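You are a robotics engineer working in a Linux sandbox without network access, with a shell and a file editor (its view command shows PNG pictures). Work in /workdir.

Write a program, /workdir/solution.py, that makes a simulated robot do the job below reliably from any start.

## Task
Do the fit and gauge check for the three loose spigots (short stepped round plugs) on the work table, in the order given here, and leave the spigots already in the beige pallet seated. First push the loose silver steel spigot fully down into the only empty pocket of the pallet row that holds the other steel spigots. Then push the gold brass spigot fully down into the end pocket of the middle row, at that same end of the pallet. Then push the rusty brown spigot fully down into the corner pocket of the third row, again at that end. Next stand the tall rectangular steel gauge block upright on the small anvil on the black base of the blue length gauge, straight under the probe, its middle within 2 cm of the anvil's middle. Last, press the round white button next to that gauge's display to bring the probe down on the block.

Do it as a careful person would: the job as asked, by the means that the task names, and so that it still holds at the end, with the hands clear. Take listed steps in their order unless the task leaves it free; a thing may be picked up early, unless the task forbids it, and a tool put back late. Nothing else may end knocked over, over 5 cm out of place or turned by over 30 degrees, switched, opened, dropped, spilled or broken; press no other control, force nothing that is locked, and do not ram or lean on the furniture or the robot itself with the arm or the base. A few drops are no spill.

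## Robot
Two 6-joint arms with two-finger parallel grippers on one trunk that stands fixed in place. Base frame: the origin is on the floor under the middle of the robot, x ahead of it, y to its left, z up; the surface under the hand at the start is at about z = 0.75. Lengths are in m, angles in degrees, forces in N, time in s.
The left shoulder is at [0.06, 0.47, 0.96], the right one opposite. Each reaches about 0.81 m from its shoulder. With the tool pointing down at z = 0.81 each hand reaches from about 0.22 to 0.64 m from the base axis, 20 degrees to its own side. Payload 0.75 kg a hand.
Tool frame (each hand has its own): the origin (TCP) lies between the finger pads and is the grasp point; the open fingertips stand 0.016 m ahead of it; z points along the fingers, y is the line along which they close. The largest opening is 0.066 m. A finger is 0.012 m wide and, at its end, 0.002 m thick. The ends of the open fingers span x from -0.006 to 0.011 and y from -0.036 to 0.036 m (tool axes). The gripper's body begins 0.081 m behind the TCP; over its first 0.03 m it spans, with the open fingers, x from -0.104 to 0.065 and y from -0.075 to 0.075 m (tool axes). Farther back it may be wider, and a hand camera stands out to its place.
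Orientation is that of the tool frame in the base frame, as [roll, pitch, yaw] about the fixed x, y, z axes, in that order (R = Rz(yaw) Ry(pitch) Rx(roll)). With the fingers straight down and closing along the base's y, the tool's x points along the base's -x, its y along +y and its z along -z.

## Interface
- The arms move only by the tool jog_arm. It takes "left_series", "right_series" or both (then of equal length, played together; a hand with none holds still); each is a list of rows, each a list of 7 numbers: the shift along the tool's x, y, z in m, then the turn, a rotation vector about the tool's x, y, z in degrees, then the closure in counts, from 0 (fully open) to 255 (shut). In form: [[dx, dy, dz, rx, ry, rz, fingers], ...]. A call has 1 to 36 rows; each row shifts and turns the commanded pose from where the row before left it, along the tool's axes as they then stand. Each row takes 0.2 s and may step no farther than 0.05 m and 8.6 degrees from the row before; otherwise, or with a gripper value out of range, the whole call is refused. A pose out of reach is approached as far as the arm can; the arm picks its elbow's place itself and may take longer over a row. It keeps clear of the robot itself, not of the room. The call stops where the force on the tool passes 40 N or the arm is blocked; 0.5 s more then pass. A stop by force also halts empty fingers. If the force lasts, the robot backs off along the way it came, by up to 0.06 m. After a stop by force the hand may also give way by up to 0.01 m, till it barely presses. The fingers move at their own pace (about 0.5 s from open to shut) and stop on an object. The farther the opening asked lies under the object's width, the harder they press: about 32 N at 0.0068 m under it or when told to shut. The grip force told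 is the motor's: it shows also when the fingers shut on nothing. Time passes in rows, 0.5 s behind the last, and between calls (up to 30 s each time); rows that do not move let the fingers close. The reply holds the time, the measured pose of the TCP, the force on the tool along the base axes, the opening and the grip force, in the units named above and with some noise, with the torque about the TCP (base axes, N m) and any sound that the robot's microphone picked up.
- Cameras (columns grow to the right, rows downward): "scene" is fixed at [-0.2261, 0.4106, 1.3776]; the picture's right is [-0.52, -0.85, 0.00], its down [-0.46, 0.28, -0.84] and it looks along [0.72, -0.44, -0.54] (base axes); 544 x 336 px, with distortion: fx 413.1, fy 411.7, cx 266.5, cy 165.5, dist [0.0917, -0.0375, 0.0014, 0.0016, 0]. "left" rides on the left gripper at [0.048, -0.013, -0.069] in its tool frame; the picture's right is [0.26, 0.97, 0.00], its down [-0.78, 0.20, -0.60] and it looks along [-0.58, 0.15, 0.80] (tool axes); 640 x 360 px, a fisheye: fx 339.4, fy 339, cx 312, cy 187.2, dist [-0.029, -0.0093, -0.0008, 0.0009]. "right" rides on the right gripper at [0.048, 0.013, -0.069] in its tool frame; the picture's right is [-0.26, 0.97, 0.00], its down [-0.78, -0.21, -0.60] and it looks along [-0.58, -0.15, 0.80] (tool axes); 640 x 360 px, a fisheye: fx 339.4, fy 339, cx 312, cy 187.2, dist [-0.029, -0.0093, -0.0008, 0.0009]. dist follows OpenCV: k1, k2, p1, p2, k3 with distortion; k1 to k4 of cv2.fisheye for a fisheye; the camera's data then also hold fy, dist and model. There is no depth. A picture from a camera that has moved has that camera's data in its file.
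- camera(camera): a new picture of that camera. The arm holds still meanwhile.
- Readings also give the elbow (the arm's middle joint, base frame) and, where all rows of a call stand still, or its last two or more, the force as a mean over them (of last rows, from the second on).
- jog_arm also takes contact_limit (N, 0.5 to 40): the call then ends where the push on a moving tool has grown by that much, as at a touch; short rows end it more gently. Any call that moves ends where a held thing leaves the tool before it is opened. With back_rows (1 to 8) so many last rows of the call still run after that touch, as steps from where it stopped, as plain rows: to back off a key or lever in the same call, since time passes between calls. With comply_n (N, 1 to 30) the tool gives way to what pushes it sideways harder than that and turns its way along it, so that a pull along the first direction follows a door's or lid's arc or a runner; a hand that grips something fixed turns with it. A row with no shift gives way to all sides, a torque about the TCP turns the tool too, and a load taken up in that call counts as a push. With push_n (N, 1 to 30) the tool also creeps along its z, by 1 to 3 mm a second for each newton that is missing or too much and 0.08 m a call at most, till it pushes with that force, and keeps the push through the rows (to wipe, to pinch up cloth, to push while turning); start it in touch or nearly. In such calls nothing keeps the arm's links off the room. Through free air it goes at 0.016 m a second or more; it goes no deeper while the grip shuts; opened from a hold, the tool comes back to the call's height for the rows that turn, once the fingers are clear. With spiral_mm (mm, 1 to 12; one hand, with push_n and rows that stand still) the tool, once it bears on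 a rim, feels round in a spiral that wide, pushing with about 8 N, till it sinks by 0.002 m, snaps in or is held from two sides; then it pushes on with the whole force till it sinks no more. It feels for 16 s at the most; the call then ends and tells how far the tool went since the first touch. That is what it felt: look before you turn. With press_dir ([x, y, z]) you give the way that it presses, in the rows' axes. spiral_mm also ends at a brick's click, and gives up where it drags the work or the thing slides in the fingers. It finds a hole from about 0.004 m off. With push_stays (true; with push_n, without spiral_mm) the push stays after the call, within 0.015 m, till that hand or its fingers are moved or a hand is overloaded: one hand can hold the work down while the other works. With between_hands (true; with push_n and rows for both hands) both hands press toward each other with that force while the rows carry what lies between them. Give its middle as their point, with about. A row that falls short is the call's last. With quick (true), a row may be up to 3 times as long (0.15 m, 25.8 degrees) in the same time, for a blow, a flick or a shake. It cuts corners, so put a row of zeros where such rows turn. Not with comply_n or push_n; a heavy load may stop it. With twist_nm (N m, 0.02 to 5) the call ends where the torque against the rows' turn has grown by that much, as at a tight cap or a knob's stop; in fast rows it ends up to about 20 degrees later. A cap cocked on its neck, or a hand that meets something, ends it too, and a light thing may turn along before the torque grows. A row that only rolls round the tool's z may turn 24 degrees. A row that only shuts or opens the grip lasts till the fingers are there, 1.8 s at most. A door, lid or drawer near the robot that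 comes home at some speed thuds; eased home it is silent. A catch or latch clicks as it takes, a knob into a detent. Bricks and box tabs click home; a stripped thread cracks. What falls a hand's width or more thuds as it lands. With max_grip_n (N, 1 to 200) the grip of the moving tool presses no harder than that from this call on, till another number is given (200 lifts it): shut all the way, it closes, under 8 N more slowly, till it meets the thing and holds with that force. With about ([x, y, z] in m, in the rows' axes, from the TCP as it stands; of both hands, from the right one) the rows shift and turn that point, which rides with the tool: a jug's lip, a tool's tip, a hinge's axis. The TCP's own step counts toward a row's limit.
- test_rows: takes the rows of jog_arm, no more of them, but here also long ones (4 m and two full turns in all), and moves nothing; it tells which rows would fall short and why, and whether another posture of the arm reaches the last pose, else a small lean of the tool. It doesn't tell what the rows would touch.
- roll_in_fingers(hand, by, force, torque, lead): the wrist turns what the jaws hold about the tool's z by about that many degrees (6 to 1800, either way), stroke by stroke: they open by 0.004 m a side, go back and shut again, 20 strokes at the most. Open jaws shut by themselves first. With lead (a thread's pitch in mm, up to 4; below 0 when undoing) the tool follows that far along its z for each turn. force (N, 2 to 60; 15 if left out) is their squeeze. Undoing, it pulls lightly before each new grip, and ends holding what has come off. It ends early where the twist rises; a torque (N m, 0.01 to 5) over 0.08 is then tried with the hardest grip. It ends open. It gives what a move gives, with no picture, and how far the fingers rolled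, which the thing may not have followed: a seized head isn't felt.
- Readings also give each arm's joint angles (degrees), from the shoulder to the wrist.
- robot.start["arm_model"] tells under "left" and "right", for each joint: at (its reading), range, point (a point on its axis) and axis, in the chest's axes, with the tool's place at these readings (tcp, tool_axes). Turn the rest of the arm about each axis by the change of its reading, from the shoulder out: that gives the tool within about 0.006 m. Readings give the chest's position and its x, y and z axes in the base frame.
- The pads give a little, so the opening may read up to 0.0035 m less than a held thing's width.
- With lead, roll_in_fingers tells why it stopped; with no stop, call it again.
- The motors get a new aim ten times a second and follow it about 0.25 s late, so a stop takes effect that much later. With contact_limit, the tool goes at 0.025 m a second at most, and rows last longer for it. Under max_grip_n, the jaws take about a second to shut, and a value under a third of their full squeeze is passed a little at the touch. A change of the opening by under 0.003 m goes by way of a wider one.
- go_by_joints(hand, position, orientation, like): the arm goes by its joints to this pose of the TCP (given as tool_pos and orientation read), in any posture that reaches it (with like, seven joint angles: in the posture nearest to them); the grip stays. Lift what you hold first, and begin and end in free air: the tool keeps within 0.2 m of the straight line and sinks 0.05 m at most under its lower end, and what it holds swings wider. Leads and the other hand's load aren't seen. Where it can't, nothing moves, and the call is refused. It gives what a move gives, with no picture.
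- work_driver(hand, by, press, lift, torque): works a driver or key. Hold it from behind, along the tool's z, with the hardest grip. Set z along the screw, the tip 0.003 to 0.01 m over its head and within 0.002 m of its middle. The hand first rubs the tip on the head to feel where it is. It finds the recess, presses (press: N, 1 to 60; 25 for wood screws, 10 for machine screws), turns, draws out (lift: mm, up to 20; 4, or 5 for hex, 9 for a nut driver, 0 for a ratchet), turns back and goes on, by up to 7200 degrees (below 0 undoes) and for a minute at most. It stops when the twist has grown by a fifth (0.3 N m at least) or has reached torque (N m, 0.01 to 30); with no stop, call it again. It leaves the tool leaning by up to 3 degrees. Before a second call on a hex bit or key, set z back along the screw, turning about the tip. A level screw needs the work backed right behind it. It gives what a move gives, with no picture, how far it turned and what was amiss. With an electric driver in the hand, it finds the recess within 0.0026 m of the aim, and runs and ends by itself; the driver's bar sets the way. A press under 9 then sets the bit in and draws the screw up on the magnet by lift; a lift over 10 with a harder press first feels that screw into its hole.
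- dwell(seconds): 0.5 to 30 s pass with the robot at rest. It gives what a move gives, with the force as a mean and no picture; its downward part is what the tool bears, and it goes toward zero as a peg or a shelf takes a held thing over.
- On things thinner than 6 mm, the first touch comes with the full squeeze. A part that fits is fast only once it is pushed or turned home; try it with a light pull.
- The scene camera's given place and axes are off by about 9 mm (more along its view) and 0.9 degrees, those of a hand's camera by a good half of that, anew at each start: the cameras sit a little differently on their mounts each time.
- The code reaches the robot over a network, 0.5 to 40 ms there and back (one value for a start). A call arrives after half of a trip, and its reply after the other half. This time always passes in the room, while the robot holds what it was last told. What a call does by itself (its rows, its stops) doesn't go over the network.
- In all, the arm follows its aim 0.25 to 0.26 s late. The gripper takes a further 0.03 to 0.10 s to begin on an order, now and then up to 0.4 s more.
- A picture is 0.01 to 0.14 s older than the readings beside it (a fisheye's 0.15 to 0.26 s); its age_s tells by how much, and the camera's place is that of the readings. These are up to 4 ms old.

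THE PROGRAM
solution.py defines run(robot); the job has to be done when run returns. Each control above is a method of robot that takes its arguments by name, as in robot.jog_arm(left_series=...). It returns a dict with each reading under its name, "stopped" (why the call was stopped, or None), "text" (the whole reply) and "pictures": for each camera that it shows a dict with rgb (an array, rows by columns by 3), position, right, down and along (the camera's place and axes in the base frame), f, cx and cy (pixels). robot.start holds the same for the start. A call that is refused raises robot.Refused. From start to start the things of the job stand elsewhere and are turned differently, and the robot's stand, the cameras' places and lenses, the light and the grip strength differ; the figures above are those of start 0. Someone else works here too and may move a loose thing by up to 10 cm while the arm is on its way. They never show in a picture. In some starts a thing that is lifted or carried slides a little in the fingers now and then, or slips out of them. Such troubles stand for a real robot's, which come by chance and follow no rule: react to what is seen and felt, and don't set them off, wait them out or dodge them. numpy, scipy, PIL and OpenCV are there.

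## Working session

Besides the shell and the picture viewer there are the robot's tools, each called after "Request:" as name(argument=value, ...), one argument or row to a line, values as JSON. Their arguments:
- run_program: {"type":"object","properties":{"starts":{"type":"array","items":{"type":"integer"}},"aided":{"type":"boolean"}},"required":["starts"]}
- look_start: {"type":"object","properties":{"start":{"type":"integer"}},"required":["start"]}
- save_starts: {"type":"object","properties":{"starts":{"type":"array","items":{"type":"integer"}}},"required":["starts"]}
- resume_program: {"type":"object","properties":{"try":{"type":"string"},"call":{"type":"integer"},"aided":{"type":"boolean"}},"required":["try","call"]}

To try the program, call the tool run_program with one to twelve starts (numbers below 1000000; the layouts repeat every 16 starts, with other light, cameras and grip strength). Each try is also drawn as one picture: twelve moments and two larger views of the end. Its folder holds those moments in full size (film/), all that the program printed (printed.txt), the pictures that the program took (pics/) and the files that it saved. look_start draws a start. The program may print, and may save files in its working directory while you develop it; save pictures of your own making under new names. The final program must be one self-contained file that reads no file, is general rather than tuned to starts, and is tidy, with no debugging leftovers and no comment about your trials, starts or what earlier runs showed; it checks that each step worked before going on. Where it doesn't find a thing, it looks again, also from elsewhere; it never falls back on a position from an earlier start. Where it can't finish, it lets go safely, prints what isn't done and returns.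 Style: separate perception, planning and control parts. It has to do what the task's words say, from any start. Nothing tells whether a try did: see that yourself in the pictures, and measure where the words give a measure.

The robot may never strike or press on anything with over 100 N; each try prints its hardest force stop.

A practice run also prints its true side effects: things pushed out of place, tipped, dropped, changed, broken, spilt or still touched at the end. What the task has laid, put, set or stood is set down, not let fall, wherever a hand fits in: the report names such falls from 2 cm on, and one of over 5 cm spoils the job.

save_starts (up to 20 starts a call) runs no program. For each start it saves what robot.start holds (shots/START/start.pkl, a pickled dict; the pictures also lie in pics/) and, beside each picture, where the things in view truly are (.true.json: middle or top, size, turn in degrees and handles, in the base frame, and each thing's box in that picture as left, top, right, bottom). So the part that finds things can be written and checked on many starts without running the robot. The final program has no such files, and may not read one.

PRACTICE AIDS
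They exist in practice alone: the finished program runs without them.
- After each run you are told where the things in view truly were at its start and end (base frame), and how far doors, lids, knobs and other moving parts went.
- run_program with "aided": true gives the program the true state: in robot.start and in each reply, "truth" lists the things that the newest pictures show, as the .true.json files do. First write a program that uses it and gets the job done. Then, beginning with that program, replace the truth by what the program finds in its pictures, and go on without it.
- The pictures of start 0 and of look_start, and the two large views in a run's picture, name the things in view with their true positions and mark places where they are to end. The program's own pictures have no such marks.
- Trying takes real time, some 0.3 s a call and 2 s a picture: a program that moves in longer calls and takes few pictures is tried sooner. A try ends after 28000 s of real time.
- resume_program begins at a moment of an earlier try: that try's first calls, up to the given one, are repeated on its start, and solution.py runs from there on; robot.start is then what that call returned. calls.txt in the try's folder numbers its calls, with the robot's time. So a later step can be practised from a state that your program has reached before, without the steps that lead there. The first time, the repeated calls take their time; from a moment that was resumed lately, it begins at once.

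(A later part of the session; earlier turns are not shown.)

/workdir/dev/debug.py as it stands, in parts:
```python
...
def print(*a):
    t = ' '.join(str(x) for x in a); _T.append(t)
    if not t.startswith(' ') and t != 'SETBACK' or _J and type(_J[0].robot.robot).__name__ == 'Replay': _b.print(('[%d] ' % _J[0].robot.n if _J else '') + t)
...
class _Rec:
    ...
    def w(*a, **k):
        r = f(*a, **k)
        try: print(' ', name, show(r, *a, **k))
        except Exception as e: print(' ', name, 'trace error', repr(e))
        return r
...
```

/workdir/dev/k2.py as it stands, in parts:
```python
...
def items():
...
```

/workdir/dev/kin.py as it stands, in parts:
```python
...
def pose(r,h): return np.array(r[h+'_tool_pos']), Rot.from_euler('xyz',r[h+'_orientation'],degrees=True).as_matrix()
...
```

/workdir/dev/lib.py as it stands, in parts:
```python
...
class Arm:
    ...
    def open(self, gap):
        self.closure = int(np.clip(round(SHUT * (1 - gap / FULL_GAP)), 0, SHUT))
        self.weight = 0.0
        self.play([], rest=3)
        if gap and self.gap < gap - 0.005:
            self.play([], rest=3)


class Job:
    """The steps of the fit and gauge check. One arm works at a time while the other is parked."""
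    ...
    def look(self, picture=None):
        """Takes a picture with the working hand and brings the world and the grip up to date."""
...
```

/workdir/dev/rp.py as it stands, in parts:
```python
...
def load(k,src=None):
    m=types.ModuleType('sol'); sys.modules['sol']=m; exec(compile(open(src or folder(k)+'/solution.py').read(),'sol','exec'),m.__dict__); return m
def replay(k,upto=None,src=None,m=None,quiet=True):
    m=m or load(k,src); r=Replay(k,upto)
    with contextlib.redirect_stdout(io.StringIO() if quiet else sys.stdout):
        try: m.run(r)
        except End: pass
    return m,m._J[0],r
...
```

Request:
run_program(
  starts=[2,10,19,28],
  aided=true,
)

```text
start 2: the program ran to its end; ended at 490 s after 152 calls; force stops 1, the hardest at 40 N; side effects: spigot was not pressed home; picture: runs/013_start2/film.png
truly, at the start (base frame, m): steel spigot middle [0.394, -0.167, 0.765], turned -29.0 degrees; fifth front pallet pocket top [0.335, 0.011, 0.767], turned -90.0 degrees; brass spigot middle [0.301, -0.179, 0.765], turned -46.0 degrees; fifth middle pallet pocket top [0.403, 0.011, 0.767], turned -90.0 degrees; rusty spigot middle [0.31, -0.273, 0.765], turned 32.0 degrees; fifth back pallet pocket top [0.497, 0.011, 0.767], turned -90.0 degrees; gauge block middle [0.481, -0.164, 0.775], turned -112.0 degrees; gauge anvil top [0.7, -0.235, 0.785], turned -90.0 degrees; white measure button middle [0.606, -0.27, 0.776], slid to -0.0 (shut 0.0, open 0.004); steel spigot middle [0.335, 0.083, 0.783], turned -90.0 degrees; steel spigot middle [0.335, 0.155, 0.783], turned -90.0 degrees; steel spigot middle [0.335, 0.227, 0.783], turned -90.0 degrees; parts pallet middle [0.435, 0.155, 0.765], turned -90.0 degrees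; steel spigot middle [0.335, 0.299, 0.783], turned -90.0 degrees; gauge probe middle [0.7, -0.235, 0.975], slid to 0.0 (shut 0.0, open 0.11); green wheel button middle [0.615, -0.395, 0.814], slid to -0.0 (shut 0.0, open 0.004)
truly, at the end (base frame, m): steel spigot middle [0.332, 0.014, 0.783], turned -25.0 degrees; fifth front pallet pocket top [0.335, 0.011, 0.767], turned -90.0 degrees; brass spigot middle [0.301, -0.179, 0.765], turned -46.0 degrees; fifth middle pallet pocket top [0.403, 0.011, 0.767], turned -90.0 degrees; rusty spigot middle [0.31, -0.273, 0.765], turned 32.0 degrees; fifth back pallet pocket top [0.497, 0.011, 0.767], turned -90.0 degrees; gauge block middle [0.481, -0.164, 0.775], turned -112.0 degrees; gauge anvil top [0.7, -0.235, 0.785], turned -90.0 degrees; white measure button middle [0.606, -0.27, 0.776], slid to -0.0 (shut 0.0, open 0.004); steel spigot middle [0.335, 0.299, 0.783], turned -90.0 degrees; steel spigot middle [0.335, 0.227, 0.783], turned -90.0 degrees
truly, parts that move: white measure button slides from 0 (shut) to 4 (open) mm: -0 at the start, -0 to -0 on the way, -0 at the end; gauge probe slides from 0 (shut) to 110 (open) mm: 0 at the start, 0 to 0 on the way, 0 at the end; green wheel button slides from 0 (shut) to 4 (open) mm: -0 at the start, -0 to -0 on the way, -0 at the end; red stop button slides from 0 (shut) to 4 (open) mm: -0 at the start, -0 to -0 on the way, -0 at the end; blue cycle button slides from 0 (shut) to 4 (open) mm: -0 at the start, -0 to -0 on the way, -0 at the end; second table drawer slides from 0 (shut) to 340 (open) mm: 0 at the start, 0 to 0 on the way, 0 at the end; third table drawer slides from 0 (shut) to 340 (open) mm: 0 at the start, 0 to 0 on the way, 0 at the end; yellow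 reset button slides from 0 (shut) to 4 (open) mm: -0 at the start, -0 to -0 on the way, -0 at the end
[56] DROP steel spigot at 54 mm from the goal
[58] Setback: dropped for the test.
[90] Setback: the right arm stopped (stopped in row 35 (right hand): the force on the tool passed its limit at 40 N (the readings are from after the stop); the commanded pose is now the measured one).
[92] Setback: there is no free way for the steel spigot.
[94] Setback: there is no free way for the steel spigot.
[96] Setback: there is no free way for the steel spigot.
[98] Setback: there is no free way for the steel spigot.
[100] Setback: there is no free way for the steel spigot.
[102] Setback: there is no free way for the steel spigot.
[104] Setback: there is no free way for the steel spigot.
[106] Setback: there is no free way for the steel spigot.
[108] Setback: there is no free way for the steel spigot.
[110] Setback: there is no free way for the steel spigot.
[111] Giving up: there were too many setbacks. Not done: seat the steel spigot, seat the brass spigot, seat the rusty spigot, stand the gauge block on the anvil, press the gauge's button.
[152] calls 152 cpu 48 wall 878

start 10: the program ran to its end; ended at 599 s after 212 calls; force stops 0; side effects: none; picture: runs/013_start10/film.png
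truly, at the start (base frame, m): steel spigot middle [0.37, -0.259, 0.765], turned -48.0 degrees; fifth front pallet pocket top [0.285, -0.114, 0.767], turned -90.0 degrees; brass spigot middle [0.276, -0.275, 0.765], turned 179.0 degrees; fifth middle pallet pocket top [0.353, -0.114, 0.767], turned -90.0 degrees; rusty spigot middle [0.283, -0.382, 0.765], turned 45.0 degrees; fifth back pallet pocket top [0.447, -0.114, 0.767], turned -90.0 degrees; gauge block middle [0.46, -0.249, 0.775], turned -16.0 degrees; gauge anvil top [0.65, -0.285, 0.785], turned -90.0 degrees; white measure button middle [0.556, -0.32, 0.776], slid to -0.0 (shut 0.0, open 0.004); steel spigot middle [0.285, -0.042, 0.783], turned -90.0 degrees; steel spigot middle [0.285, 0.03, 0.783], turned -90.0 degrees; steel spigot middle [0.285, 0.102, 0.783], turned -90.0 degrees; parts pallet middle [0.385, 0.03, 0.765], turned -90.0 degrees; steel spigot middle [0.285, 0.174, 0.783], turned -90.0 degrees; gauge probe middle [0.65, -0.285, 0.975], slid to 0.0 (shut 0.0, open 0.11); green wheel button middle [0.565, -0.445, 0.814], slid to -0.0 (shut 0.0, open 0.004)
truly, at the end (base frame, m): steel spigot middle [0.311, -0.214, 0.768], turned 0.0 degrees; fifth front pallet pocket top [0.285, -0.114, 0.767], turned -90.0 degrees; brass spigot middle [0.276, -0.275, 0.765], turned 179.0 degrees; fifth middle pallet pocket top [0.353, -0.114, 0.767], turned -90.0 degrees; rusty spigot middle [0.283, -0.382, 0.765], turned 45.0 degrees; fifth back pallet pocket top [0.447, -0.114, 0.767], turned -90.0 degrees; gauge block middle [0.462, -0.407, 0.775], turned -11.0 degrees; gauge anvil top [0.65, -0.285, 0.785], turned -90.0 degrees; white measure button middle [0.556, -0.32, 0.776], slid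 to -0.0 (shut 0.0, open 0.004); green wheel button middle [0.565, -0.445, 0.814], slid to -0.0 (shut 0.0, open 0.004); red stop button middle [0.565, -0.5, 0.814], slid to -0.0 (shut 0.0, open 0.004); blue cycle button middle [0.565, -0.555, 0.814], slid to -0.0 (shut 0.0, open 0.004); steel spigot middle [0.285, 0.174, 0.783], turned -90.0 degrees; hatch switch middle [0.565, -0.625, 0.822], turned to 0.0 degrees (shut 0.0, open 90.0)
truly, parts that move: white measure button slides from 0 (shut) to 4 (open) mm: -0 at the start, -0 to -0 on the way, -0 at the end; gauge probe slides from 0 (shut) to 110 (open) mm: 0 at the start, 0 to 0 on the way, 0 at the end; green wheel button slides from 0 (shut) to 4 (open) mm: -0 at the start, -0 to -0 on the way, -0 at the end; red stop button slides from 0 (shut) to 4 (open) mm: -0 at the start, -0 to -0 on the way, -0 at the end; blue cycle button slides from 0 (shut) to 4 (open) mm: -0 at the start, -0 to -0 on the way, -0 at the end; yellow reset button slides from 0 (shut) to 4 (open) mm: -0 at the start, -0 to -0 on the way, -0 at the end; second table drawer slides from 0 (shut) to 340 (open) mm: 0 at the start, 0 to 0 on the way, 0 at the end; third table drawer slides from 0 (shut) to 340 (open) mm: 0 at the start, 0 to 0 on the way, 0 at the end
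[48] Setback: the steel spigot isn't where it was.
[63] DROP steel spigot at 67 mm from the goal
[65] Setback: dropped for the test.
[76] Setback: the steel spigot has moved.
[83] Setback: the steel spigot isn't where it was.
[121] Setback: the steel spigot isn't where it was.
[137] Setback: the steel spigot isn't where it was.
[150] Setback: the steel spigot isn't where it was.
[163] Setback: the steel spigot isn't where it was.
[177] Setback: the steel spigot isn't where it was.
[187] Setback: the steel spigot isn't where it was.
[197] Setback: the steel spigot isn't where it was.
[210] Setback: the steel spigot isn't where it was.
[211] Giving up: there were too many setbacks. Not done: seat the steel spigot, seat the brass spigot, seat the rusty spigot, stand the gauge block on the anvil, press the gauge's button.
[212] calls 212 cpu 188 wall 1063

start 19: the program ran to its end; ended at 536 s after 186 calls; force stops 0; side effects: spigot was not pressed home; picture: runs/013_start19/film.png
truly, at the start (base frame, m): steel spigot middle [0.358, -0.215, 0.765], turned 106.0 degrees; fifth front pallet pocket top [0.285, -0.116, 0.767], turned -90.0 degrees; brass spigot middle [0.253, -0.295, 0.765], turned 121.0 degrees; fifth middle pallet pocket top [0.353, -0.116, 0.767], turned -90.0 degrees; rusty spigot middle [0.329, -0.354, 0.765], turned 152.0 degrees; fifth back pallet pocket top [0.447, -0.116, 0.767], turned -90.0 degrees; gauge block middle [0.389, -0.336, 0.775], turned -1.0 degrees; gauge anvil top [0.65, -0.285, 0.785], turned -90.0 degrees; white measure button middle [0.556, -0.32, 0.776], slid to -0.0 (shut 0.0, open 0.004); steel spigot middle [0.285, 0.028, 0.783], turned -90.0 degrees; steel spigot middle [0.285, -0.044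, 0.783], turned -90.0 degrees; steel spigot middle [0.285, 0.1, 0.783], turned -90.0 degrees; parts pallet middle [0.385, 0.028, 0.765], turned -90.0 degrees; steel spigot middle [0.285, 0.172, 0.783], turned -90.0 degrees; gauge probe middle [0.65, -0.285, 0.975], slid to 0.0 (shut 0.0, open 0.11); second table drawer middle [0.37, 0.073, 0.63], slid to 0.0 (shut 0.0, open 0.34)
truly, at the end (base frame, m): steel spigot middle [0.299, -0.208, 0.768], turned -156.0 degrees; fifth front pallet pocket top [0.285, -0.116, 0.767], turned -90.0 degrees; brass spigot middle [0.253, -0.295, 0.765], turned 121.0 degrees; fifth middle pallet pocket top [0.353, -0.116, 0.767], turned -90.0 degrees; rusty spigot middle [0.329, -0.354, 0.765], turned 152.0 degrees; fifth back pallet pocket top [0.447, -0.116, 0.767], turned -90.0 degrees; gauge block middle [0.389, -0.336, 0.775], turned -1.0 degrees; gauge anvil top [0.65, -0.285, 0.785], turned -90.0 degrees; white measure button middle [0.556, -0.32, 0.776], slid to -0.0 (shut 0.0, open 0.004); green wheel button middle [0.565, -0.445, 0.814], slid to -0.0 (shut 0.0, open 0.004); red stop button middle [0.565, -0.5, 0.814], slid to -0.0 (shut 0.0, open 0.004); blue cycle button middle [0.565, -0.555, 0.814], slid to -0.0 (shut 0.0, open 0.004); steel spigot middle [0.285, 0.172, 0.783], turned -90.0 degrees; hatch switch middle [0.565, -0.625, 0.822], turned to 0.0 degrees (shut 0.0, open 90.0)
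truly, parts that move: white measure button slides from 0 (shut) to 4 (open) mm: -0 at the start, -0 to -0 on the way, -0 at the end; gauge probe slides from 0 (shut) to 110 (open) mm: 0 at the start, 0 to 0 on the way, 0 at the end; second table drawer slides from 0 (shut) to 340 (open) mm: 0 at the start, 0 to 0 on the way, 0 at the end; green wheel button slides from 0 (shut) to 4 (open) mm: -0 at the start, -0 to -0 on the way, -0 at the end; red stop button slides from 0 (shut) to 4 (open) mm: -0 at the start, -0 to -0 on the way, -0 at the end; blue cycle button slides from 0 (shut) to 4 (open) mm: -0 at the start, -0 to -0 on the way, -0 at the end; hatch switch turns from 0 (shut) to 90 (open) degrees: 0 at the start, 0 to 0 on the way, 0 at the end; third table drawer slides from 0 (shut) to 340 (open) mm: 0 at the start, 0 to 0 on the way, 0 at the end
[50] Setback: the steel spigot has moved.
[62] DROP steel spigot at 61 mm from the goal
[64] Setback: dropped for the test.
[81] Setback: the steel spigot isn't where it was.
[91] Setback: the steel spigot isn't where it was.
[101] Setback: no hand can bring the steel spigot to its place.
[111] Setback: the steel spigot isn't where it was.
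[125] Setback: the steel spigot isn't where it was.
[138] Setback: the steel spigot isn't where it was.
[148] Setback: the steel spigot isn't where it was.
[160] Setback: no hand can bring the steel spigot to its place.
[173] Setback: the steel spigot isn't where it was.
[183] Setback: the steel spigot isn't where it was.
[184] Giving up: there were too many setbacks. Not done: seat the steel spigot, seat the brass spigot, seat the rusty spigot, stand the gauge block on the anvil, press the gauge's button.
[186] calls 186 cpu 152 wall 941

start 28: the program ran to its end; ended at 442 s after 168 calls; force stops 0; side effects: none; picture: runs/013_start28/film.png
truly, at the start (base frame, m): steel spigot middle [0.403, -0.332, 0.765], turned 105.0 degrees; fifth front pallet pocket top [0.276, -0.167, 0.767], turned -91.0 degrees; brass spigot middle [0.297, -0.266, 0.765], turned -180.0 degrees; fifth middle pallet pocket top [0.344, -0.168, 0.767], turned -91.0 degrees; rusty spigot middle [0.287, -0.353, 0.765], turned 75.0 degrees; fifth back pallet pocket top [0.438, -0.17, 0.767], turned -91.0 degrees; gauge block middle [0.481, -0.368, 0.775], turned 31.0 degrees; gauge anvil top [0.65, -0.285, 0.785], turned -90.0 degrees; white measure button middle [0.556, -0.32, 0.776], slid to -0.0 (shut 0.0, open 0.004); steel spigot middle [0.281, -0.023, 0.783], turned -91.0 degrees; steel spigot middle [0.281, 0.049, 0.783], turned -91.0 degrees; steel spigot middle [0.275, -0.095, 0.783], turned -89.0 degrees; steel spigot middle [0.282, 0.122, 0.783], turned -92.0 degrees; parts pallet middle [0.38, -0.025, 0.765], turned -91.0 degrees; red stop button middle [0.565, -0.5, 0.814], slid to -0.0 (shut 0.0, open 0.004); green wheel button middle [0.565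, -0.445, 0.814], slid to -0.0 (shut 0.0, open 0.004)
truly, at the end (base frame, m): steel spigot middle [0.268, -0.157, 0.791], turned 136.0 degrees; fifth front pallet pocket top [0.276, -0.167, 0.767], turned -91.0 degrees; brass spigot middle [0.297, -0.266, 0.765], turned -180.0 degrees; fifth middle pallet pocket top [0.344, -0.168, 0.767], turned -91.0 degrees; rusty spigot middle [0.287, -0.353, 0.765], turned 75.0 degrees; fifth back pallet pocket top [0.438, -0.17, 0.767], turned -91.0 degrees; gauge block middle [0.481, -0.368, 0.775], turned 31.0 degrees; gauge anvil top [0.65, -0.285, 0.785], turned -90.0 degrees; white measure button middle [0.556, -0.32, 0.776], slid to -0.0 (shut 0.0, open 0.004); green wheel button middle [0.565, -0.445, 0.814], slid to -0.0 (shut 0.0, open 0.004); red stop button middle [0.565, -0.5, 0.814], slid to -0.0 (shut 0.0, open 0.004); blue cycle button middle [0.565, -0.555, 0.814], slid to -0.0 (shut 0.0, open 0.004); hatch switch middle [0.565, -0.625, 0.822], turned to 0.0 degrees (shut 0.0, open 90.0); gauge probe middle [0.65, -0.285, 0.975], slid to 0.0 (shut 0.0, open 0.11)
truly, parts that move: white measure button slides from 0 (shut) to 4 (open) mm: -0 at the start, -0 to -0 on the way, -0 at the end; red stop button slides from 0 (shut) to 4 (open) mm: -0 at the start, -0 to -0 on the way, -0 at the end; green wheel button slides from 0 (shut) to 4 (open) mm: -0 at the start, -0 to -0 on the way, -0 at the end; blue cycle button slides from 0 (shut) to 4 (open) mm: -0 at the start, -0 to -0 on the way, -0 at the end; hatch switch turns from 0 (shut) to 90 (open) degrees: 0 at the start, 0 to 0 on the way, 0 at the end; gauge probe slides from 0 (shut) to 110 (open) mm: 0 at the start, 0 to 0 on the way, 0 at the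 end; yellow reset button slides from 0 (shut) to 4 (open) mm: -0 at the start, -0 to -0 on the way, -0 at the end; chuck switch turns from 0 (shut) to 90 (open) degrees: 0 at the start, 0 to 0 on the way, 0 at the end
[32] Setback: the steel spigot isn't where it was.
[53] DROP steel spigot at 42 mm from the goal
[55] Setback: dropped for the test.
[58] Setback: the right arm stopped (stopped in row 10 (right hand): the held thing left the tool; the commanded pose is now the measured one).
[73] Setback: the steel spigot isn't where it was.
[83] Setback: the steel spigot has moved.
[90] Setback: the steel spigot has moved.
[99] Setback: the steel spigot isn't where it was.
[125] Setback: the steel spigot isn't where it was.
[136] Setback: the steel spigot isn't where it was.
[146] Setback: no hand can bring the steel spigot to its place.
[153] Setback: the steel spigot isn't where it was.
[163] Setback: the steel spigot isn't where it was.
[164] Giving up: there were too many setbacks. Not done: seat the steel spigot, seat the brass spigot, seat the rusty spigot, stand the gauge block on the anvil, press the gauge's button.
[168] calls 168 cpu 135 wall 817
```

```bash
cd /workdir && sed -n '/DROP/,$p' runs/013_start2/trace.txt | cut -c1-260 | head -90; cat dev/pv.py dev/tr.py
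```

```text
DROP steel spigot at 54 mm from the goal
Setback: dropped for the test.
SETBACK
  [59 right]
  [60 right]
  fit_held ('0.33 0.73', array([  3.8,   4. , -11.3,  13.3, -12.9,   0.2]))
  note_parts {}
    [61] drive r n=6 head [ 0  1  1  0 -1  1] err [ 0.03  0.12 -0.2   0.1   0.17  0.06] mm [-0.4  0.5 -0.2] F [0.1, 1.4, 4.3]
  [62 right]
  fit_held ('0.50 0.75', array([  3.4,   3.3, -12.1,  11.8, -11.6,   0.2]))
  held_foot (array([ 3.3,  3. , 13.1]), np.float64(16.7))
    [63] drive r n=11 head [0 1 0 0 0 0] err [-0.02  0.31 -0.28 -0.12  0.19  0.14] mm [ 0.5 -0.4 -1.6] F [1.0, 3.6, 3.2]
    [64] drive r n=4 head [0 1 0 0 0 0] err [-0.08 -0.13 -0.02  0.08 -0.23 -0.  ] mm [1.  0.8 1.3] F [-9.6, -17.5, 0.3]
  [65 right]
  fit_held ('0.78 0.78', array([ 1.4,  1.6, -0.6,  4.8, -7.8, -0. ]))
  held_foot (array([ 0.4,  1.3, 17.2]), np.float64(10.0))
    [66] drive r n=2 head [0 1 1 0 0 0] err [-0.04  0.02 -0.58  0.01  0.23 -0.01] mm [1.1 1.4 2.7] F [3.8, 8.0, 3.1]
  lower (False, (array([-1.3, -1.6, 12.8]), np.float64(9.4)))
    [67] drive r n=2 head [0 0 1 0 0 0] err [-0.01  0.36 -0.5  -0.08  0.19 -0.02] mm [ 0.7  0.5 -1. ] F [3.7, 6.1, -1.9]
  [68 right]
  fit_held ('0.74 0.77', array([ 0. ,  0.1,  0.1,  0.1, -0.1, -0.2]))
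  held_foot (array([-1.8, -1.9, 25.7]), np.float64(10.2))
    [76] drive r n=9 head [0 1 0 0 0 0] err [-0.02  2.58 -6.57 -0.08  3.29 -0.59] mm [1.8 1.9 6.7] F [6.2, 9.9, -0.8]
    [78] drive r n=2 head [0 1 0 0 0 0] err [ 0.03  1.43 -4.17 -0.17  1.75  0.11] mm [1.8 2.4 6. ] F [-9.1, -14.9, -0.6]
    [79] drive r n=1 head [-1 -1 -1  0  0  0] err [ 0.05  2.17 -3.8  -0.01  1.21 -0.01] mm [ 1.   2.5 -3.2] F [8.2, 14.1, -7.2]
    [80] drive r n=1 head [0 1 0 0 0 0] err [ 0.06  0.16 -3.    0.13 -0.34  0.03] mm [ 4.4  9.4 11.6] F [-5.4, -9.5, -1.5]
    [81] drive r n=3 head [0 1 0 0 0 0] err [ 0.09  0.23 -2.93 -0.05 -0.03 -0.04] mm [ 3.9  8.  10.9] F [-8.3, -14.4, -1.7]
    [83] drive r n=7 head [0 1 0 0 0 0] err [ 0.17 -0.24 -1.61 -0.02 -0.82 -0.01] mm [2.8 8.1 8.8] F [-8.7, -15.8, 0.2]
  [84 right]
  fit_held ('0.72 0.74', array([ 0.1, -0.5,  1.5,  0.1,  1.9,  0. ]))
  held_foot (array([-3.7, -9.8, 12.7]), np.float64(2.0))
    [86] drive r n=6 head [0 1 0 0 0 0] err [ 0.23  2.31 -5.9  -0.12  2.36 -0.01] mm [1.  5.1 5.7] F [-11.2, -18.4, 1.8]
  lower (False, (array([-1.6, -5.7, 10. ]), np.float64(1.9)))
    [87] drive r n=2 head [0 0 1 0 0 0] err [ 0.19  0.35 -2.   -0.07 -2.06 -0.05] mm [ 5.2 11.8  3.7] F [10.6, 17.1, -1.0]
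  [88 right]
  fit_held ('0.69 0.74', array([-0.2, -1.3,  1.9, -3.6,  1.1,  0.1]))
  held_foot (array([ -8. , -20.6,  23. ]), np.float64(6.5))
Setback: the right arm stopped (stopped in row 35 (right hand): the force on the tool passed its limit at 40 N (the readings are from after the stop); the commanded pose is now the measured one).
SETBACK
  [91 right]
  [92 right]
  fit_held ('0.71 0.77', array([ 1.4,  0.4,  0.3,  0.9, -2.4, -0.2]))
  note_parts {}
Setback: there is no free way for the steel spigot.
SETBACK
  [93 right]
  [94 right]
  fit_held ('0.64 0.74', array([-0.1, -0. , -0. , -0.3,  0.8,  0.1]))
  note_parts {}
Setback: there is no free way for the steel spigot.
SETBACK
  [95 right]
  [96 right]
  fit_held ('0.63 0.74', array([-0.4,  0.5,  0.6,  0.7,  0.4,  0. ]))
  note_parts {}
Setback: there is no free way for the steel spigot.
SETBACK
  [97 right]
  [98 right]
  fit_held ('0.64 0.74', array([ 0.3, -0.4, -0.3, -0.5, -0.4,  0.1]))
  note_parts {}
Setback: there is no free way for the steel spigot.
SETBACK
  [99 right]
  [100 right]
  fit_held ('0.62 0.74', array([-0.1,  0.1,  0.1,  0.3,  0.2,  0.1]))
  note_parts {}
Setback: there is no free way for the steel spigot.
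SETBACK
  [101 right]
  [102 right]
  fit_held ('0.64 0.74', array([ 0. ,  0. ,  0.1, -0. , -0.2,  0.1]))
  note_parts {}
Setback: there is no free way for the steel spigot.
SETBACK
  [103 right]
  [104 right]
  fit_held ('0.65 0.74', array([ 0. , -0. ,  0.1, -0.1, -0. ,  0.1]))
  note_parts {}
Setback: there is no free way for the steel spigot.
SETBACK
  [105 right]
  [106 right]
  fit_held ('0.66 0.74', array([ 0. , -0. , -0.2, -0.1,  0.1,  0.1]))
  note_parts {}
Setback: there is no free way for the steel spigot.
SETBACK
  [107 right]
  [108 right]
  fit_held ('0.66 0.74', array([-0.1,  0.1,  0. ,  0.3,  0.2,  0.1]))
"""pv.py RUN call call ... : montage of the pictures taken at these calls (my numbering)"""
import sys; from rp import *
r=Replay(sys.argv[1]); keys=sorted(r.files)
calls=[int(a) for a in sys.argv[2:]]
ims=[]
for c in calls:
    i=keys[c] if c<0 else c-1
    im=cv2.imread(r.files[i]); im=cv2.resize(im,(640,360)); im=np.clip((im/255.)**.8*255,0,255).astype(np.uint8); cv2.putText(im,str(i+1),(5,20),0,.6,(0,255,255),2); ims.append(im)
if len(ims)%2: ims.append(ims[0]*0)
cv2.imwrite('../v/m.png',np.vstack([np.hstack(ims[i:i+2]) for i in range(0,len(ims),2)]))
"""tr.py RUN: when the loose things truly moved"""
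import sys; from rp import *
np.set_printoptions(precision=3,suppress=True)
r=Replay(sys.argv[1]); last={}
for i,(k,kw,q) in enumerate([('start',{},r.start)]+r.log):
    if 'left_tool_pos' in q: tool={h:np.array(q[h+'_tool_pos']) for h in('left','right')}; gap={h:q[h+'_finger_gap'] for h in tool}
    T=q.get('truth') or []
    if isinstance(T,dict): T=T['things']
    seen=set()
    for t in T:
        n=t['name']
        if n in('brass spigot','rusty spigot','gauge block','steel spigot','parts pallet') and n not in seen:
            c=np.array(t['centre'])
            if n=='steel spigot' and n in last and c[2]>.78 and abs(t['yaw']+90)<6: continue
            seen.add(n); h=min(tool,key=lambda h:np.linalg.norm(tool[h]-c))
            if n not in last or np.linalg.norm(c-last[n][0])>.004 or abs(t['tilt']-last[n][2])>3:
                print(i,k,n,c,'tilt',t['tilt'],'yaw',t['yaw'],'last seen',last.get(n,(0,None))[1],'tool',h[0],tool[h],'gap',gap[h])
            last[n]=(c,i,t['tilt'])
```

```bash
cd /workdir && sed -n '/DROP/,$p' runs/013_start10/trace.txt | grep -v drive | cut -c1-220 | head -120
```

```text
DROP steel spigot at 67 mm from the goal
Setback: dropped for the test.
SETBACK
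  [66 right]
  [70 right]
  note_parts {}
  locate_fallen ('0.73 0.74', array([ 0.4617, -0.1619,  0.7771]), 107, array([ 0.0038, -0.9557, -0.2942]))
  [73 right]
  choose_grasp ('steel spigot', 'right', 1.21, False)
  [76 right]
  note_parts {'gauge': (0.71, 0.466, -0.247)}
Setback: the steel spigot has moved.
SETBACK
  [77 right]
  [80 right]
  choose_grasp ('steel spigot', 'right', 5.38, False)
  [83 right]
  note_parts {}
  note_parts {}
Setback: the steel spigot isn't where it was.
SETBACK
  [84 right]
  [87 right]
  note_parts {'gauge': (0.72, 0.466, -0.247)}
  locate_fallen ('0.53 1.00', array([ 0.4831, -0.2856,  0.7642]), 106, array([ 0.2686,  0.9242, -0.2715]))
  [90 right]
  choose_grasp ('gauge block', 'right', 0.2, False)
  [93 right]
  note_parts {'gauge': (0.75, 0.467, -0.247)}
  inspect [0.1 0.2 0.6]
  [96 right]
  inspect [-0.5  0.1  0.7]
  [98 right]
  inspect [-1.   0.5  0.6]
  [102 right]
  fit_held ('0.58 0.74', array([-0.4,  0.1,  0. ,  0.5,  0.5,  0.1]))
  note_parts {}
  [104 right]
  fit_held ('0.62 0.74', array([ 0.1, -0.3,  0.1, -0.3, -0. ,  0.3]))
  held_foot (array([ 3.4,  1.2, 33.2]), np.float64(0.9))
  [107 right]
  fit_held ('0.67 0.74', array([ 0.1, -0.2,  0.1, -0.2, -0.1, -0.3]))
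  held_foot (array([2.9, 0.5, 9.3]), np.float64(1.4))
  bear_down (3.0, [-15.4, -2.1, 11.4], array([ 0.4679, -0.4055,  0.7778]))
  [111 right]
  fit_held ('0.75 0.74', array([-0. ,  0. ,  0. ,  0.1,  0.1,  0. ]))
  held_foot (array([2. , 0.8, 0.9]), np.float64(0.1))
  lower (np.True_, (array([2. , 0.8, 0.9]), np.float64(0.1)))
  [115 right]
  confirm (True, '0.81 0.87', array([3.2, 0.5, 1. ]))
  [118 right]
  choose_grasp ('steel spigot', 'right', 1.28, False)
  [121 right]
  note_parts {}
  note_parts {}
Setback: the steel spigot isn't where it was.
SETBACK
  [122 right]
  [125 right]
  note_parts {'gauge': (0.62, 0.469, -0.405)}
  locate_fallen None
  [128 right]
  note_parts {'rusty': (0.63, 0.29, -0.381)}
  locate_fallen None
  [131 right]
  note_parts {'gauge': (0.66, 0.469, -0.405)}
  locate_fallen ('0.51 1.00', array([ 0.5425, -0.1617,  0.7814]), 30, array([ 0.4997, -0.0703,  0.8634]))
  [134 right]
  choose_grasp ('steel spigot', 'right', 1.59, False)
  [137 right]
  note_parts {}
  note_parts {}
Setback: the steel spigot isn't where it was.
SETBACK
  [138 right]
  [141 right]
  note_parts {}
  locate_fallen None
  [144 right]
  note_parts {}
  locate_fallen ('0.54 0.85', array([ 0.4598, -0.1667,  0.7938]), 98, array([-0.048 ,  0.9883, -0.145 ]))
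  [147 right]
  choose_grasp ('steel spigot', 'right', 1.54, False)
  [150 right]
  note_parts {}
  note_parts {}
Setback: the steel spigot isn't where it was.
SETBACK
  [151 right]
  [154 right]
  note_parts {}
  locate_fallen None
  [157 right]
  note_parts {'brass': (0.86, 0.282, -0.274)}
  locate_fallen ('0.63 0.71', array([ 0.5473, -0.1461,  0.7769]), 28, array([ 0.4698, -0.0105,  0.8827]))
  [160 right]
  choose_grasp ('steel spigot', 'right', 2.1, False)
  [163 right]
  note_parts {}
  note_parts {}
Setback: the steel spigot isn't where it was.
SETBACK
  [164 right]
  [168 right]
  note_parts {}
  locate_fallen None
  [171 right]
  note_parts {}
  locate_fallen ('0.62 0.92', array([ 0.4554, -0.1654,  0.7992]), 104, array([ 0.0006,  0.9703, -0.2421]))
  [174 right]
  choose_grasp ('steel spigot', 'right', 1.52, False)
  [177 right]
  note_parts {}
  note_parts {}
Setback: the steel spigot isn't where it was.
SETBACK
  [178 right]
  [181 right]
  note_parts {}
  locate_fallen ('0.52 1.00', array([ 0.4537, -0.159 ,  0.7644]), 100, array([ 0.0016, -0.9854, -0.1702]))
```

```bash
cd /workdir/dev && for s in 2 10 19 28; do echo == $s; python tr.py 013_start$s | tail -8; done; python pv.py 013_start10 66 70 73 76 83 87; cp ../v/m.png ../v/m10.png;  python pv.py 013_start2 59 62 68 84 88 92
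```

```text
== 2
81 jog_arm steel spigot [0.331 0.002 0.797] tilt 1 yaw -20.0 last seen 80 tool r [0.34  0.009 0.821] gap 0.0294
85 jog_arm steel spigot [0.334 0.004 0.793] tilt 6 yaw -17.0 last seen 84 tool r [0.343 0.012 0.815] gap 0.0296
87 jog_arm steel spigot [ 0.328 -0.008  0.805] tilt 6 yaw -18.0 last seen 86 tool r [ 0.338 -0.     0.826] gap 0.0294
89 jog_arm steel spigot [0.338 0.008 0.802] tilt 1 yaw -18.0 last seen 88 tool r [0.346 0.014 0.824] gap 0.0294
90 jog_arm steel spigot [0.341 0.017 0.806] tilt 4 yaw -18.0 last seen 89 tool r [0.348 0.022 0.828] gap 0.0294
113 jog_arm steel spigot [0.339 0.013 0.794] tilt 3 yaw -18.0 last seen 112 tool r [0.347 0.019 0.816] gap 0.0294
133 jog_arm steel spigot [0.341 0.016 0.797] tilt 5 yaw -18.0 last seen 132 tool r [0.348 0.021 0.819] gap 0.0296
134 jog_arm steel spigot [0.332 0.014 0.783] tilt 0 yaw -25.0 last seen 133 tool r [0.347 0.022 0.816] gap 0.0497
== 10
61 jog_arm steel spigot [ 0.429 -0.306  0.795] tilt 3 yaw -50.0 last seen 60 tool r [ 0.429 -0.307  0.809] gap 0.0291
63 jog_arm steel spigot [ 0.325 -0.168  0.806] tilt 1 yaw -48.0 last seen 62 tool r [ 0.327 -0.17   0.82 ] gap 0.0291
64 jog_arm steel spigot [ 0.311 -0.214  0.768] tilt 103 yaw 0.0 last seen 63 tool r [ 0.327 -0.17   0.82 ] gap 0.0372
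101 jog_arm gauge block [ 0.462 -0.246  0.804] tilt 3 yaw -16.0 last seen 100 tool r [ 0.463 -0.249  0.821] gap 0.0297
103 jog_arm gauge block [ 0.463 -0.407  0.807] tilt 1 yaw -11.0 last seen 102 tool r [ 0.463 -0.407  0.824] gap 0.0297
105 jog_arm gauge block [ 0.459 -0.408  0.805] tilt 3 yaw -11.0 last seen 104 tool r [ 0.46  -0.408  0.821] gap 0.0297
106 jog_arm gauge block [ 0.462 -0.407  0.783] tilt 1 yaw -11.0 last seen 105 tool r [ 0.462 -0.408  0.8  ] gap 0.0297
108 jog_arm gauge block [ 0.459 -0.407  0.777] tilt 0 yaw -11.0 last seen 107 tool r [ 0.46  -0.407  0.794] gap 0.0297
== 19
0 start steel spigot [ 0.358 -0.215  0.765] tilt 0 yaw 106.0 last seen None tool l [ 0.29  -0.004  1.048] gap 0.0661
0 start brass spigot [ 0.253 -0.295  0.765] tilt 0 yaw 121.0 last seen None tool r [ 0.273 -0.364  1.137] gap 0.0661
0 start rusty spigot [ 0.329 -0.354  0.765] tilt 0 yaw 152.0 last seen None tool r [ 0.273 -0.364  1.137] gap 0.0661
0 start gauge block [ 0.389 -0.336  0.775] tilt 0 yaw -1.0 last seen None tool r [ 0.273 -0.364  1.137] gap 0.0661
0 start parts pallet [0.385 0.028 0.765] tilt 0 yaw -90.0 last seen None tool l [ 0.29  -0.004  1.048] gap 0.0661
60 jog_arm steel spigot [ 0.358 -0.214  0.795] tilt 3 yaw 106.0 last seen 59 tool r [ 0.361 -0.218  0.809] gap 0.029
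62 jog_arm steel spigot [ 0.323 -0.164  0.808] tilt 2 yaw 104.0 last seen 61 tool r [ 0.329 -0.169  0.825] gap 0.029
63 jog_arm steel spigot [ 0.3   -0.208  0.768] tilt 103 yaw -156.0 last seen 62 tool r [ 0.329 -0.168  0.825] gap 0.0371
== 28
0 start rusty spigot [ 0.287 -0.353  0.765] tilt 0 yaw 75.0 last seen None tool r [ 0.31  -0.477  1.073] gap 0.066
0 start gauge block [ 0.481 -0.368  0.775] tilt 0 yaw 31.0 last seen None tool r [ 0.31  -0.477  1.073] gap 0.066
0 start parts pallet [ 0.38  -0.025  0.765] tilt 0 yaw -91.0 last seen None tool l [ 0.29  -0.001  1.004] gap 0.066
31 jog_arm steel spigot [ 0.333 -0.369  0.765] tilt 0 yaw 105.0 last seen 30 tool r [ 0.406 -0.329  0.852] gap 0.05
51 jog_arm steel spigot [ 0.333 -0.368  0.795] tilt 5 yaw 105.0 last seen 50 tool r [ 0.334 -0.369  0.812] gap 0.0291
53 jog_arm steel spigot [ 0.3   -0.2    0.805] tilt 2 yaw 127.0 last seen 52 tool r [ 0.3   -0.196  0.822] gap 0.0291
54 jog_arm steel spigot [ 0.301 -0.201  0.795] tilt 0 yaw 126.0 last seen 53 tool r [ 0.3   -0.195  0.822] gap 0.0371
58 jog_arm steel spigot [ 0.268 -0.157  0.791] tilt 76 yaw 136.0 last seen 57 tool r [ 0.282 -0.165  0.836] gap 0.0
```

View /workdir/v/m10.png

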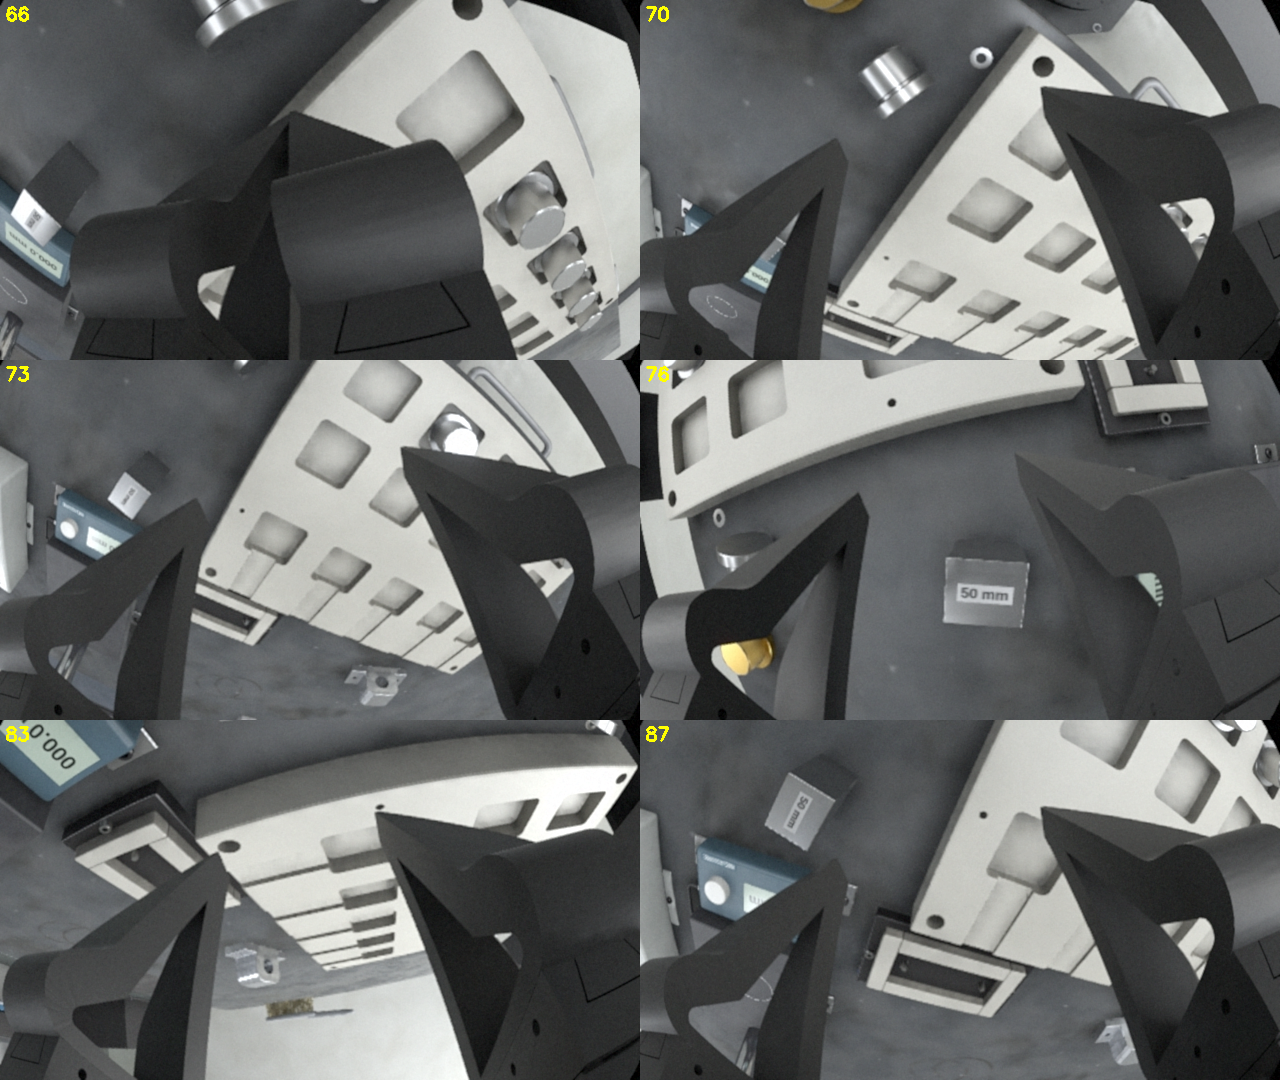

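View /workdir/v/m.png

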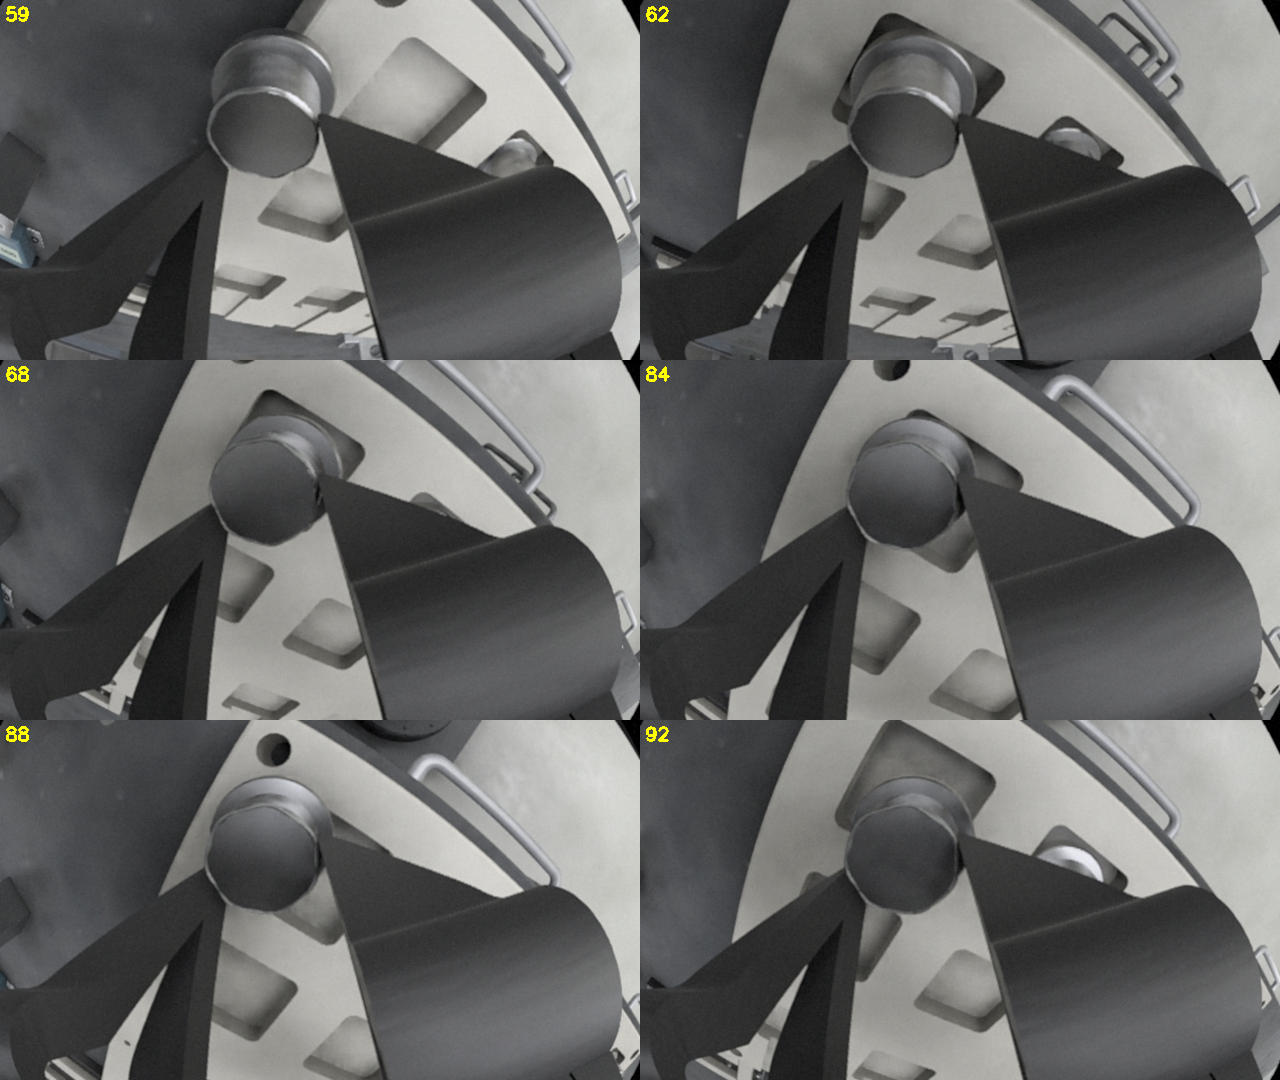

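```bash
cd /workdir/dev && cat rp.py fl.py ed.py; cp lib.py lib_013.py; ls; python - <<'E'
import pickle
s,log=pickle.load(open('../runs/013_start10/log.pkl','rb'))
T=log[69][2]['truth']; T=T['things'] if isinstance(T,dict) else T
print([t for t in T if t['name']=='steel spigot'][0])
E
```

```text
"""Replay of a logged try with the solution.py of that try (or another file)."""
import pickle, glob, sys, types, cv2, numpy as np, io, contextlib
class End(BaseException): pass
def folder(k): return sorted(glob.glob(f'/workdir/runs/{k}*'))[0]
class Replay:
    replay=1
    class Refused(Exception): pass
    def __init__(s,k,upto=None):
        s.dir=folder(k); s.start,s.log=pickle.load(open(s.dir+'/log.pkl','rb')); s.n=0; s.upto=upto or len(s.log)
        s.files=dict(zip([i for i,l in enumerate(s.log) if l[0]=='camera'],sorted([f for f in glob.glob(s.dir+'/pics/*.png') if not f.split('/')[-1].startswith('000')],key=lambda f:int(f.split('/')[-1].split('_')[0]))))
    def reply(s,i):
        k,kw,r=s.log[i]; r=dict(r)
        if r.get('pictures'): r['pictures']={c:dict(p,rgb=cv2.imread(s.files[i])[:,:,::-1].copy()) for c,p in r['pictures'].items()}
        return r
    def __getattr__(s,k):
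        def call(**kw):
            if s.n>=s.upto: raise End()
            assert s.log[s.n][0]==k,(s.n,k,s.log[s.n][0]); s.n+=1
            return s.reply(s.n-1)
        return call
def load(k,src=None):
    m=types.ModuleType('sol'); sys.modules['sol']=m; exec(compile(open(src or folder(k)+'/solution.py').read(),'sol','exec'),m.__dict__); return m
def replay(k,upto=None,src=None,m=None,quiet=True):
    m=m or load(k,src); r=Replay(k,upto)
    with contextlib.redirect_stdout(io.StringIO() if quiet else sys.stdout):
        try: m.run(r)
        except End: pass
    return m,m._J[0],r
def commands(k):
    """(hand, commanded joints, previous measured, measured, kwargs) for each jog call"""
    import lib as L
    start,log=pickle.load(open(folder(k)+'/log.pkl','rb')); cmd={}; out=[]; last={h:L.backward(h,L.tool_reading(start,h)) for h in L.HANDS}
    for i,(name,kw,r) in enumerate(log):
        if name=='go_by_joints': h=kw['hand']; cmd[h]=L.Pose(kw['position'],L.Rotation.from_euler('xyz',kw['orientation'],degrees=True).as_matrix())
        elif name=='jog_arm':
            h=[a for a in kw if a.endswith('series')][0].split('_')[0]
            if h not in cmd: continue
            path=[L.backward(h,cmd[h])]
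            for row in kw[h+'_series']: cmd[h]=cmd[h].stepped(np.r_[row[:3],np.array(row[3:6])*L.DEG]); path.append(L.backward(h,cmd[h]))
            out.append(dict(i=i+1,hand=h,path=np.array(path),before=last[h],after=L.backward(h,L.tool_reading(r,h)),r=r))
        else: continue
        last[h]=L.backward(h,L.tool_reading(r,h))
    return out
"""fl.py RUN... : caches the arguments of locate_fallen in these runs, and tries the current one on them"""
from rp import *
import lib as L, os, time
from dv import crop
np.set_printoptions(precision=3,suppress=True,linewidth=200)
ims=[]
for k in sys.argv[1:]:
    f=f'/tmp/{k}.fal'
    if not os.path.exists(f):
        m=load(k); out=[]; n0=m.World.note_fallen
        def n(w,view,name,near):
            out.append(dict(n=m._J[0].robot.n,name=name,near=near,view=dict(view.__dict__,pose=(view.pose.p,view.pose.R)),state=w.state.copy(),filled=set(w.filled),parts={a:(b.p,b.R) for a,b in w.parts.items()},truth=m._J[0].robot.truth))
            n0(w,view,name,near)
            if len(out)>=4 or 'rusty' in name: raise End()
        m.World.note_fallen=n; replay(k,m=m); pickle.dump(out,open(f,'wb'))
    st=Replay(k).start
    for o in pickle.load(open(f,'rb')):
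        v=L.View.__new__(L.View); v.__dict__.update(o['view']); v.pose=L.Pose(*o['view']['pose'])
        w=L.World(st); w.state=o['state']; w.filled=o['filled']; w.parts={a:L.Pose(*b) for a,b in o['parts'].items() if a!=o['name']}; w.found={'pallet','gauge'}
        t=time.time(); w.note_fallen(v,o['name'],o['near']); P=w.parts.get(o['name'])
        T=o['truth']; T=T['things'] if isinstance(T,dict) else T
        tr=min((x for x in T if x['name']==o['name']),key=lambda x:L.apart(x['centre'],(P.p if P else o['near'])),default=None)
        print(k,o['n'],o['name'],P and ('%.2f'%L.agreement(v,L.outline_of(o['name']),P)[0],P(L.part_height(o['name'])/2*L.UP),round(P.lean/L.DEG)),'truth',tr and (tr['centre'],tr['tilt']),'%.0fs'%(time.time()-t))
        if P and (P.lies):
            t=time.time(); sp=L.relay_spots(w,o['name']); g=L.plan_righting(w,o['name'],sp,None); t1=time.time()-t; g=g or L.plan_clearing(w,o['name'],sp,None)
            print('    plan',g and (g.name,g.hand,round(g.cost,1),w.at(g.goal).p,round(w.at(g.goal).lean/L.DEG)),'%.0fs'%t1)
def sub(path, old, new, count=1):
    path='/workdir/src/'+{'a':'a_head','b':'b_perception','c':'c_estimation','d':'d_planning','e':'e_control'}[path]+'.py'
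    s=open(path).read(); assert old in s, (path, old); open(path,'w').write(s.replace(old,new,count))
X.pkl
a1.py
a2.py
c2.py
c6.py
c6b.py
c7.py
cal.py
cam.py
d1.py
debug.py
drop.py
dv.py
e1.py
e2.py
e3.py
e4.py
ed.py
explib.py
f1.py
fl.py
fr.py
fr2.py
fshape.py
g1.py
g2.py
g3.py
g4.py
g5.py
geo.py
k2.py
k3.py
kd.pkl
kin.py
kinds.py
kinds_009_start0.pkl
kinds_009_start12.pkl
kinds_009_start2.pkl
kinds_009_start3.pkl
l1.py
lib.py
lib_013.py
m1.py
mkviews.py
mont.py
p1.py
p2.py
p3.py
p4.py
p5.py
pv.py
q.py
rp.py
t1.py
t2.py
t3.py
t4.py
t5.py
tr.py
trk.py
views.pkl
{'name': 'steel spigot', 'centre': [0.311, -0.214, 0.768], 'size': [0.04, 0.04, 0.03], 'yaw': 0.0, 'tilt': 103, 'foot_top_z': [0.738, 0.798]}
```

```bash
cd /workdir/dev && cat > fd.py <<'E'
"""fd.py RUN... : caches every hand view of a run in which a part is truly toppled or leaning, and not held"""
from rp import *
import os
for k in sys.argv[1:]:
    m=load(k); out=[]; look=m.Job.look
    def l(j,picture=None):
        view=look(j,picture); w=j.world; T=j.robot.truth; T=T['things'] if isinstance(T,dict) else T
        for t in T or []:
            if t['name'] in m.SPIGOTS+(m.BLOCK,) and t['tilt']>10 and not (j.held and j.held.name==t['name']):
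                out.append(dict(n=j.robot.n,name=t['name'],truth=t,view=dict(view.__dict__,pose=(view.pose.p,view.pose.R),field=None,rgb=view.rgb.astype(np.float16)),state=w.state.copy(),filled=set(w.filled),parts={a:(b.p,b.R) for a,b in w.parts.items()},gap=j.arm.gap))
        return view
    m.Job.look=l
    try: replay(k,m=m)
    except AssertionError as e: print('diverged',e)
    pickle.dump(out,open(f'/tmp/{k}.fd','wb')); print(k,[(o['n'],o['name'][:3]) for o in out])
E
(python fd.py 013_start10 013_start28 011_start8 012_start0 > /tmp/a.txt 2>&1 &  python fd.py 013_start19 012_start2 012_start10 012_start13 > /tmp/b.txt 2>&1; wait); cat /tmp/a.txt /tmp/b.txt
```

```text
Still running in the background as job /tmp/bash_jobs.1000/4aef2cd5d725 (pid 5043).
```

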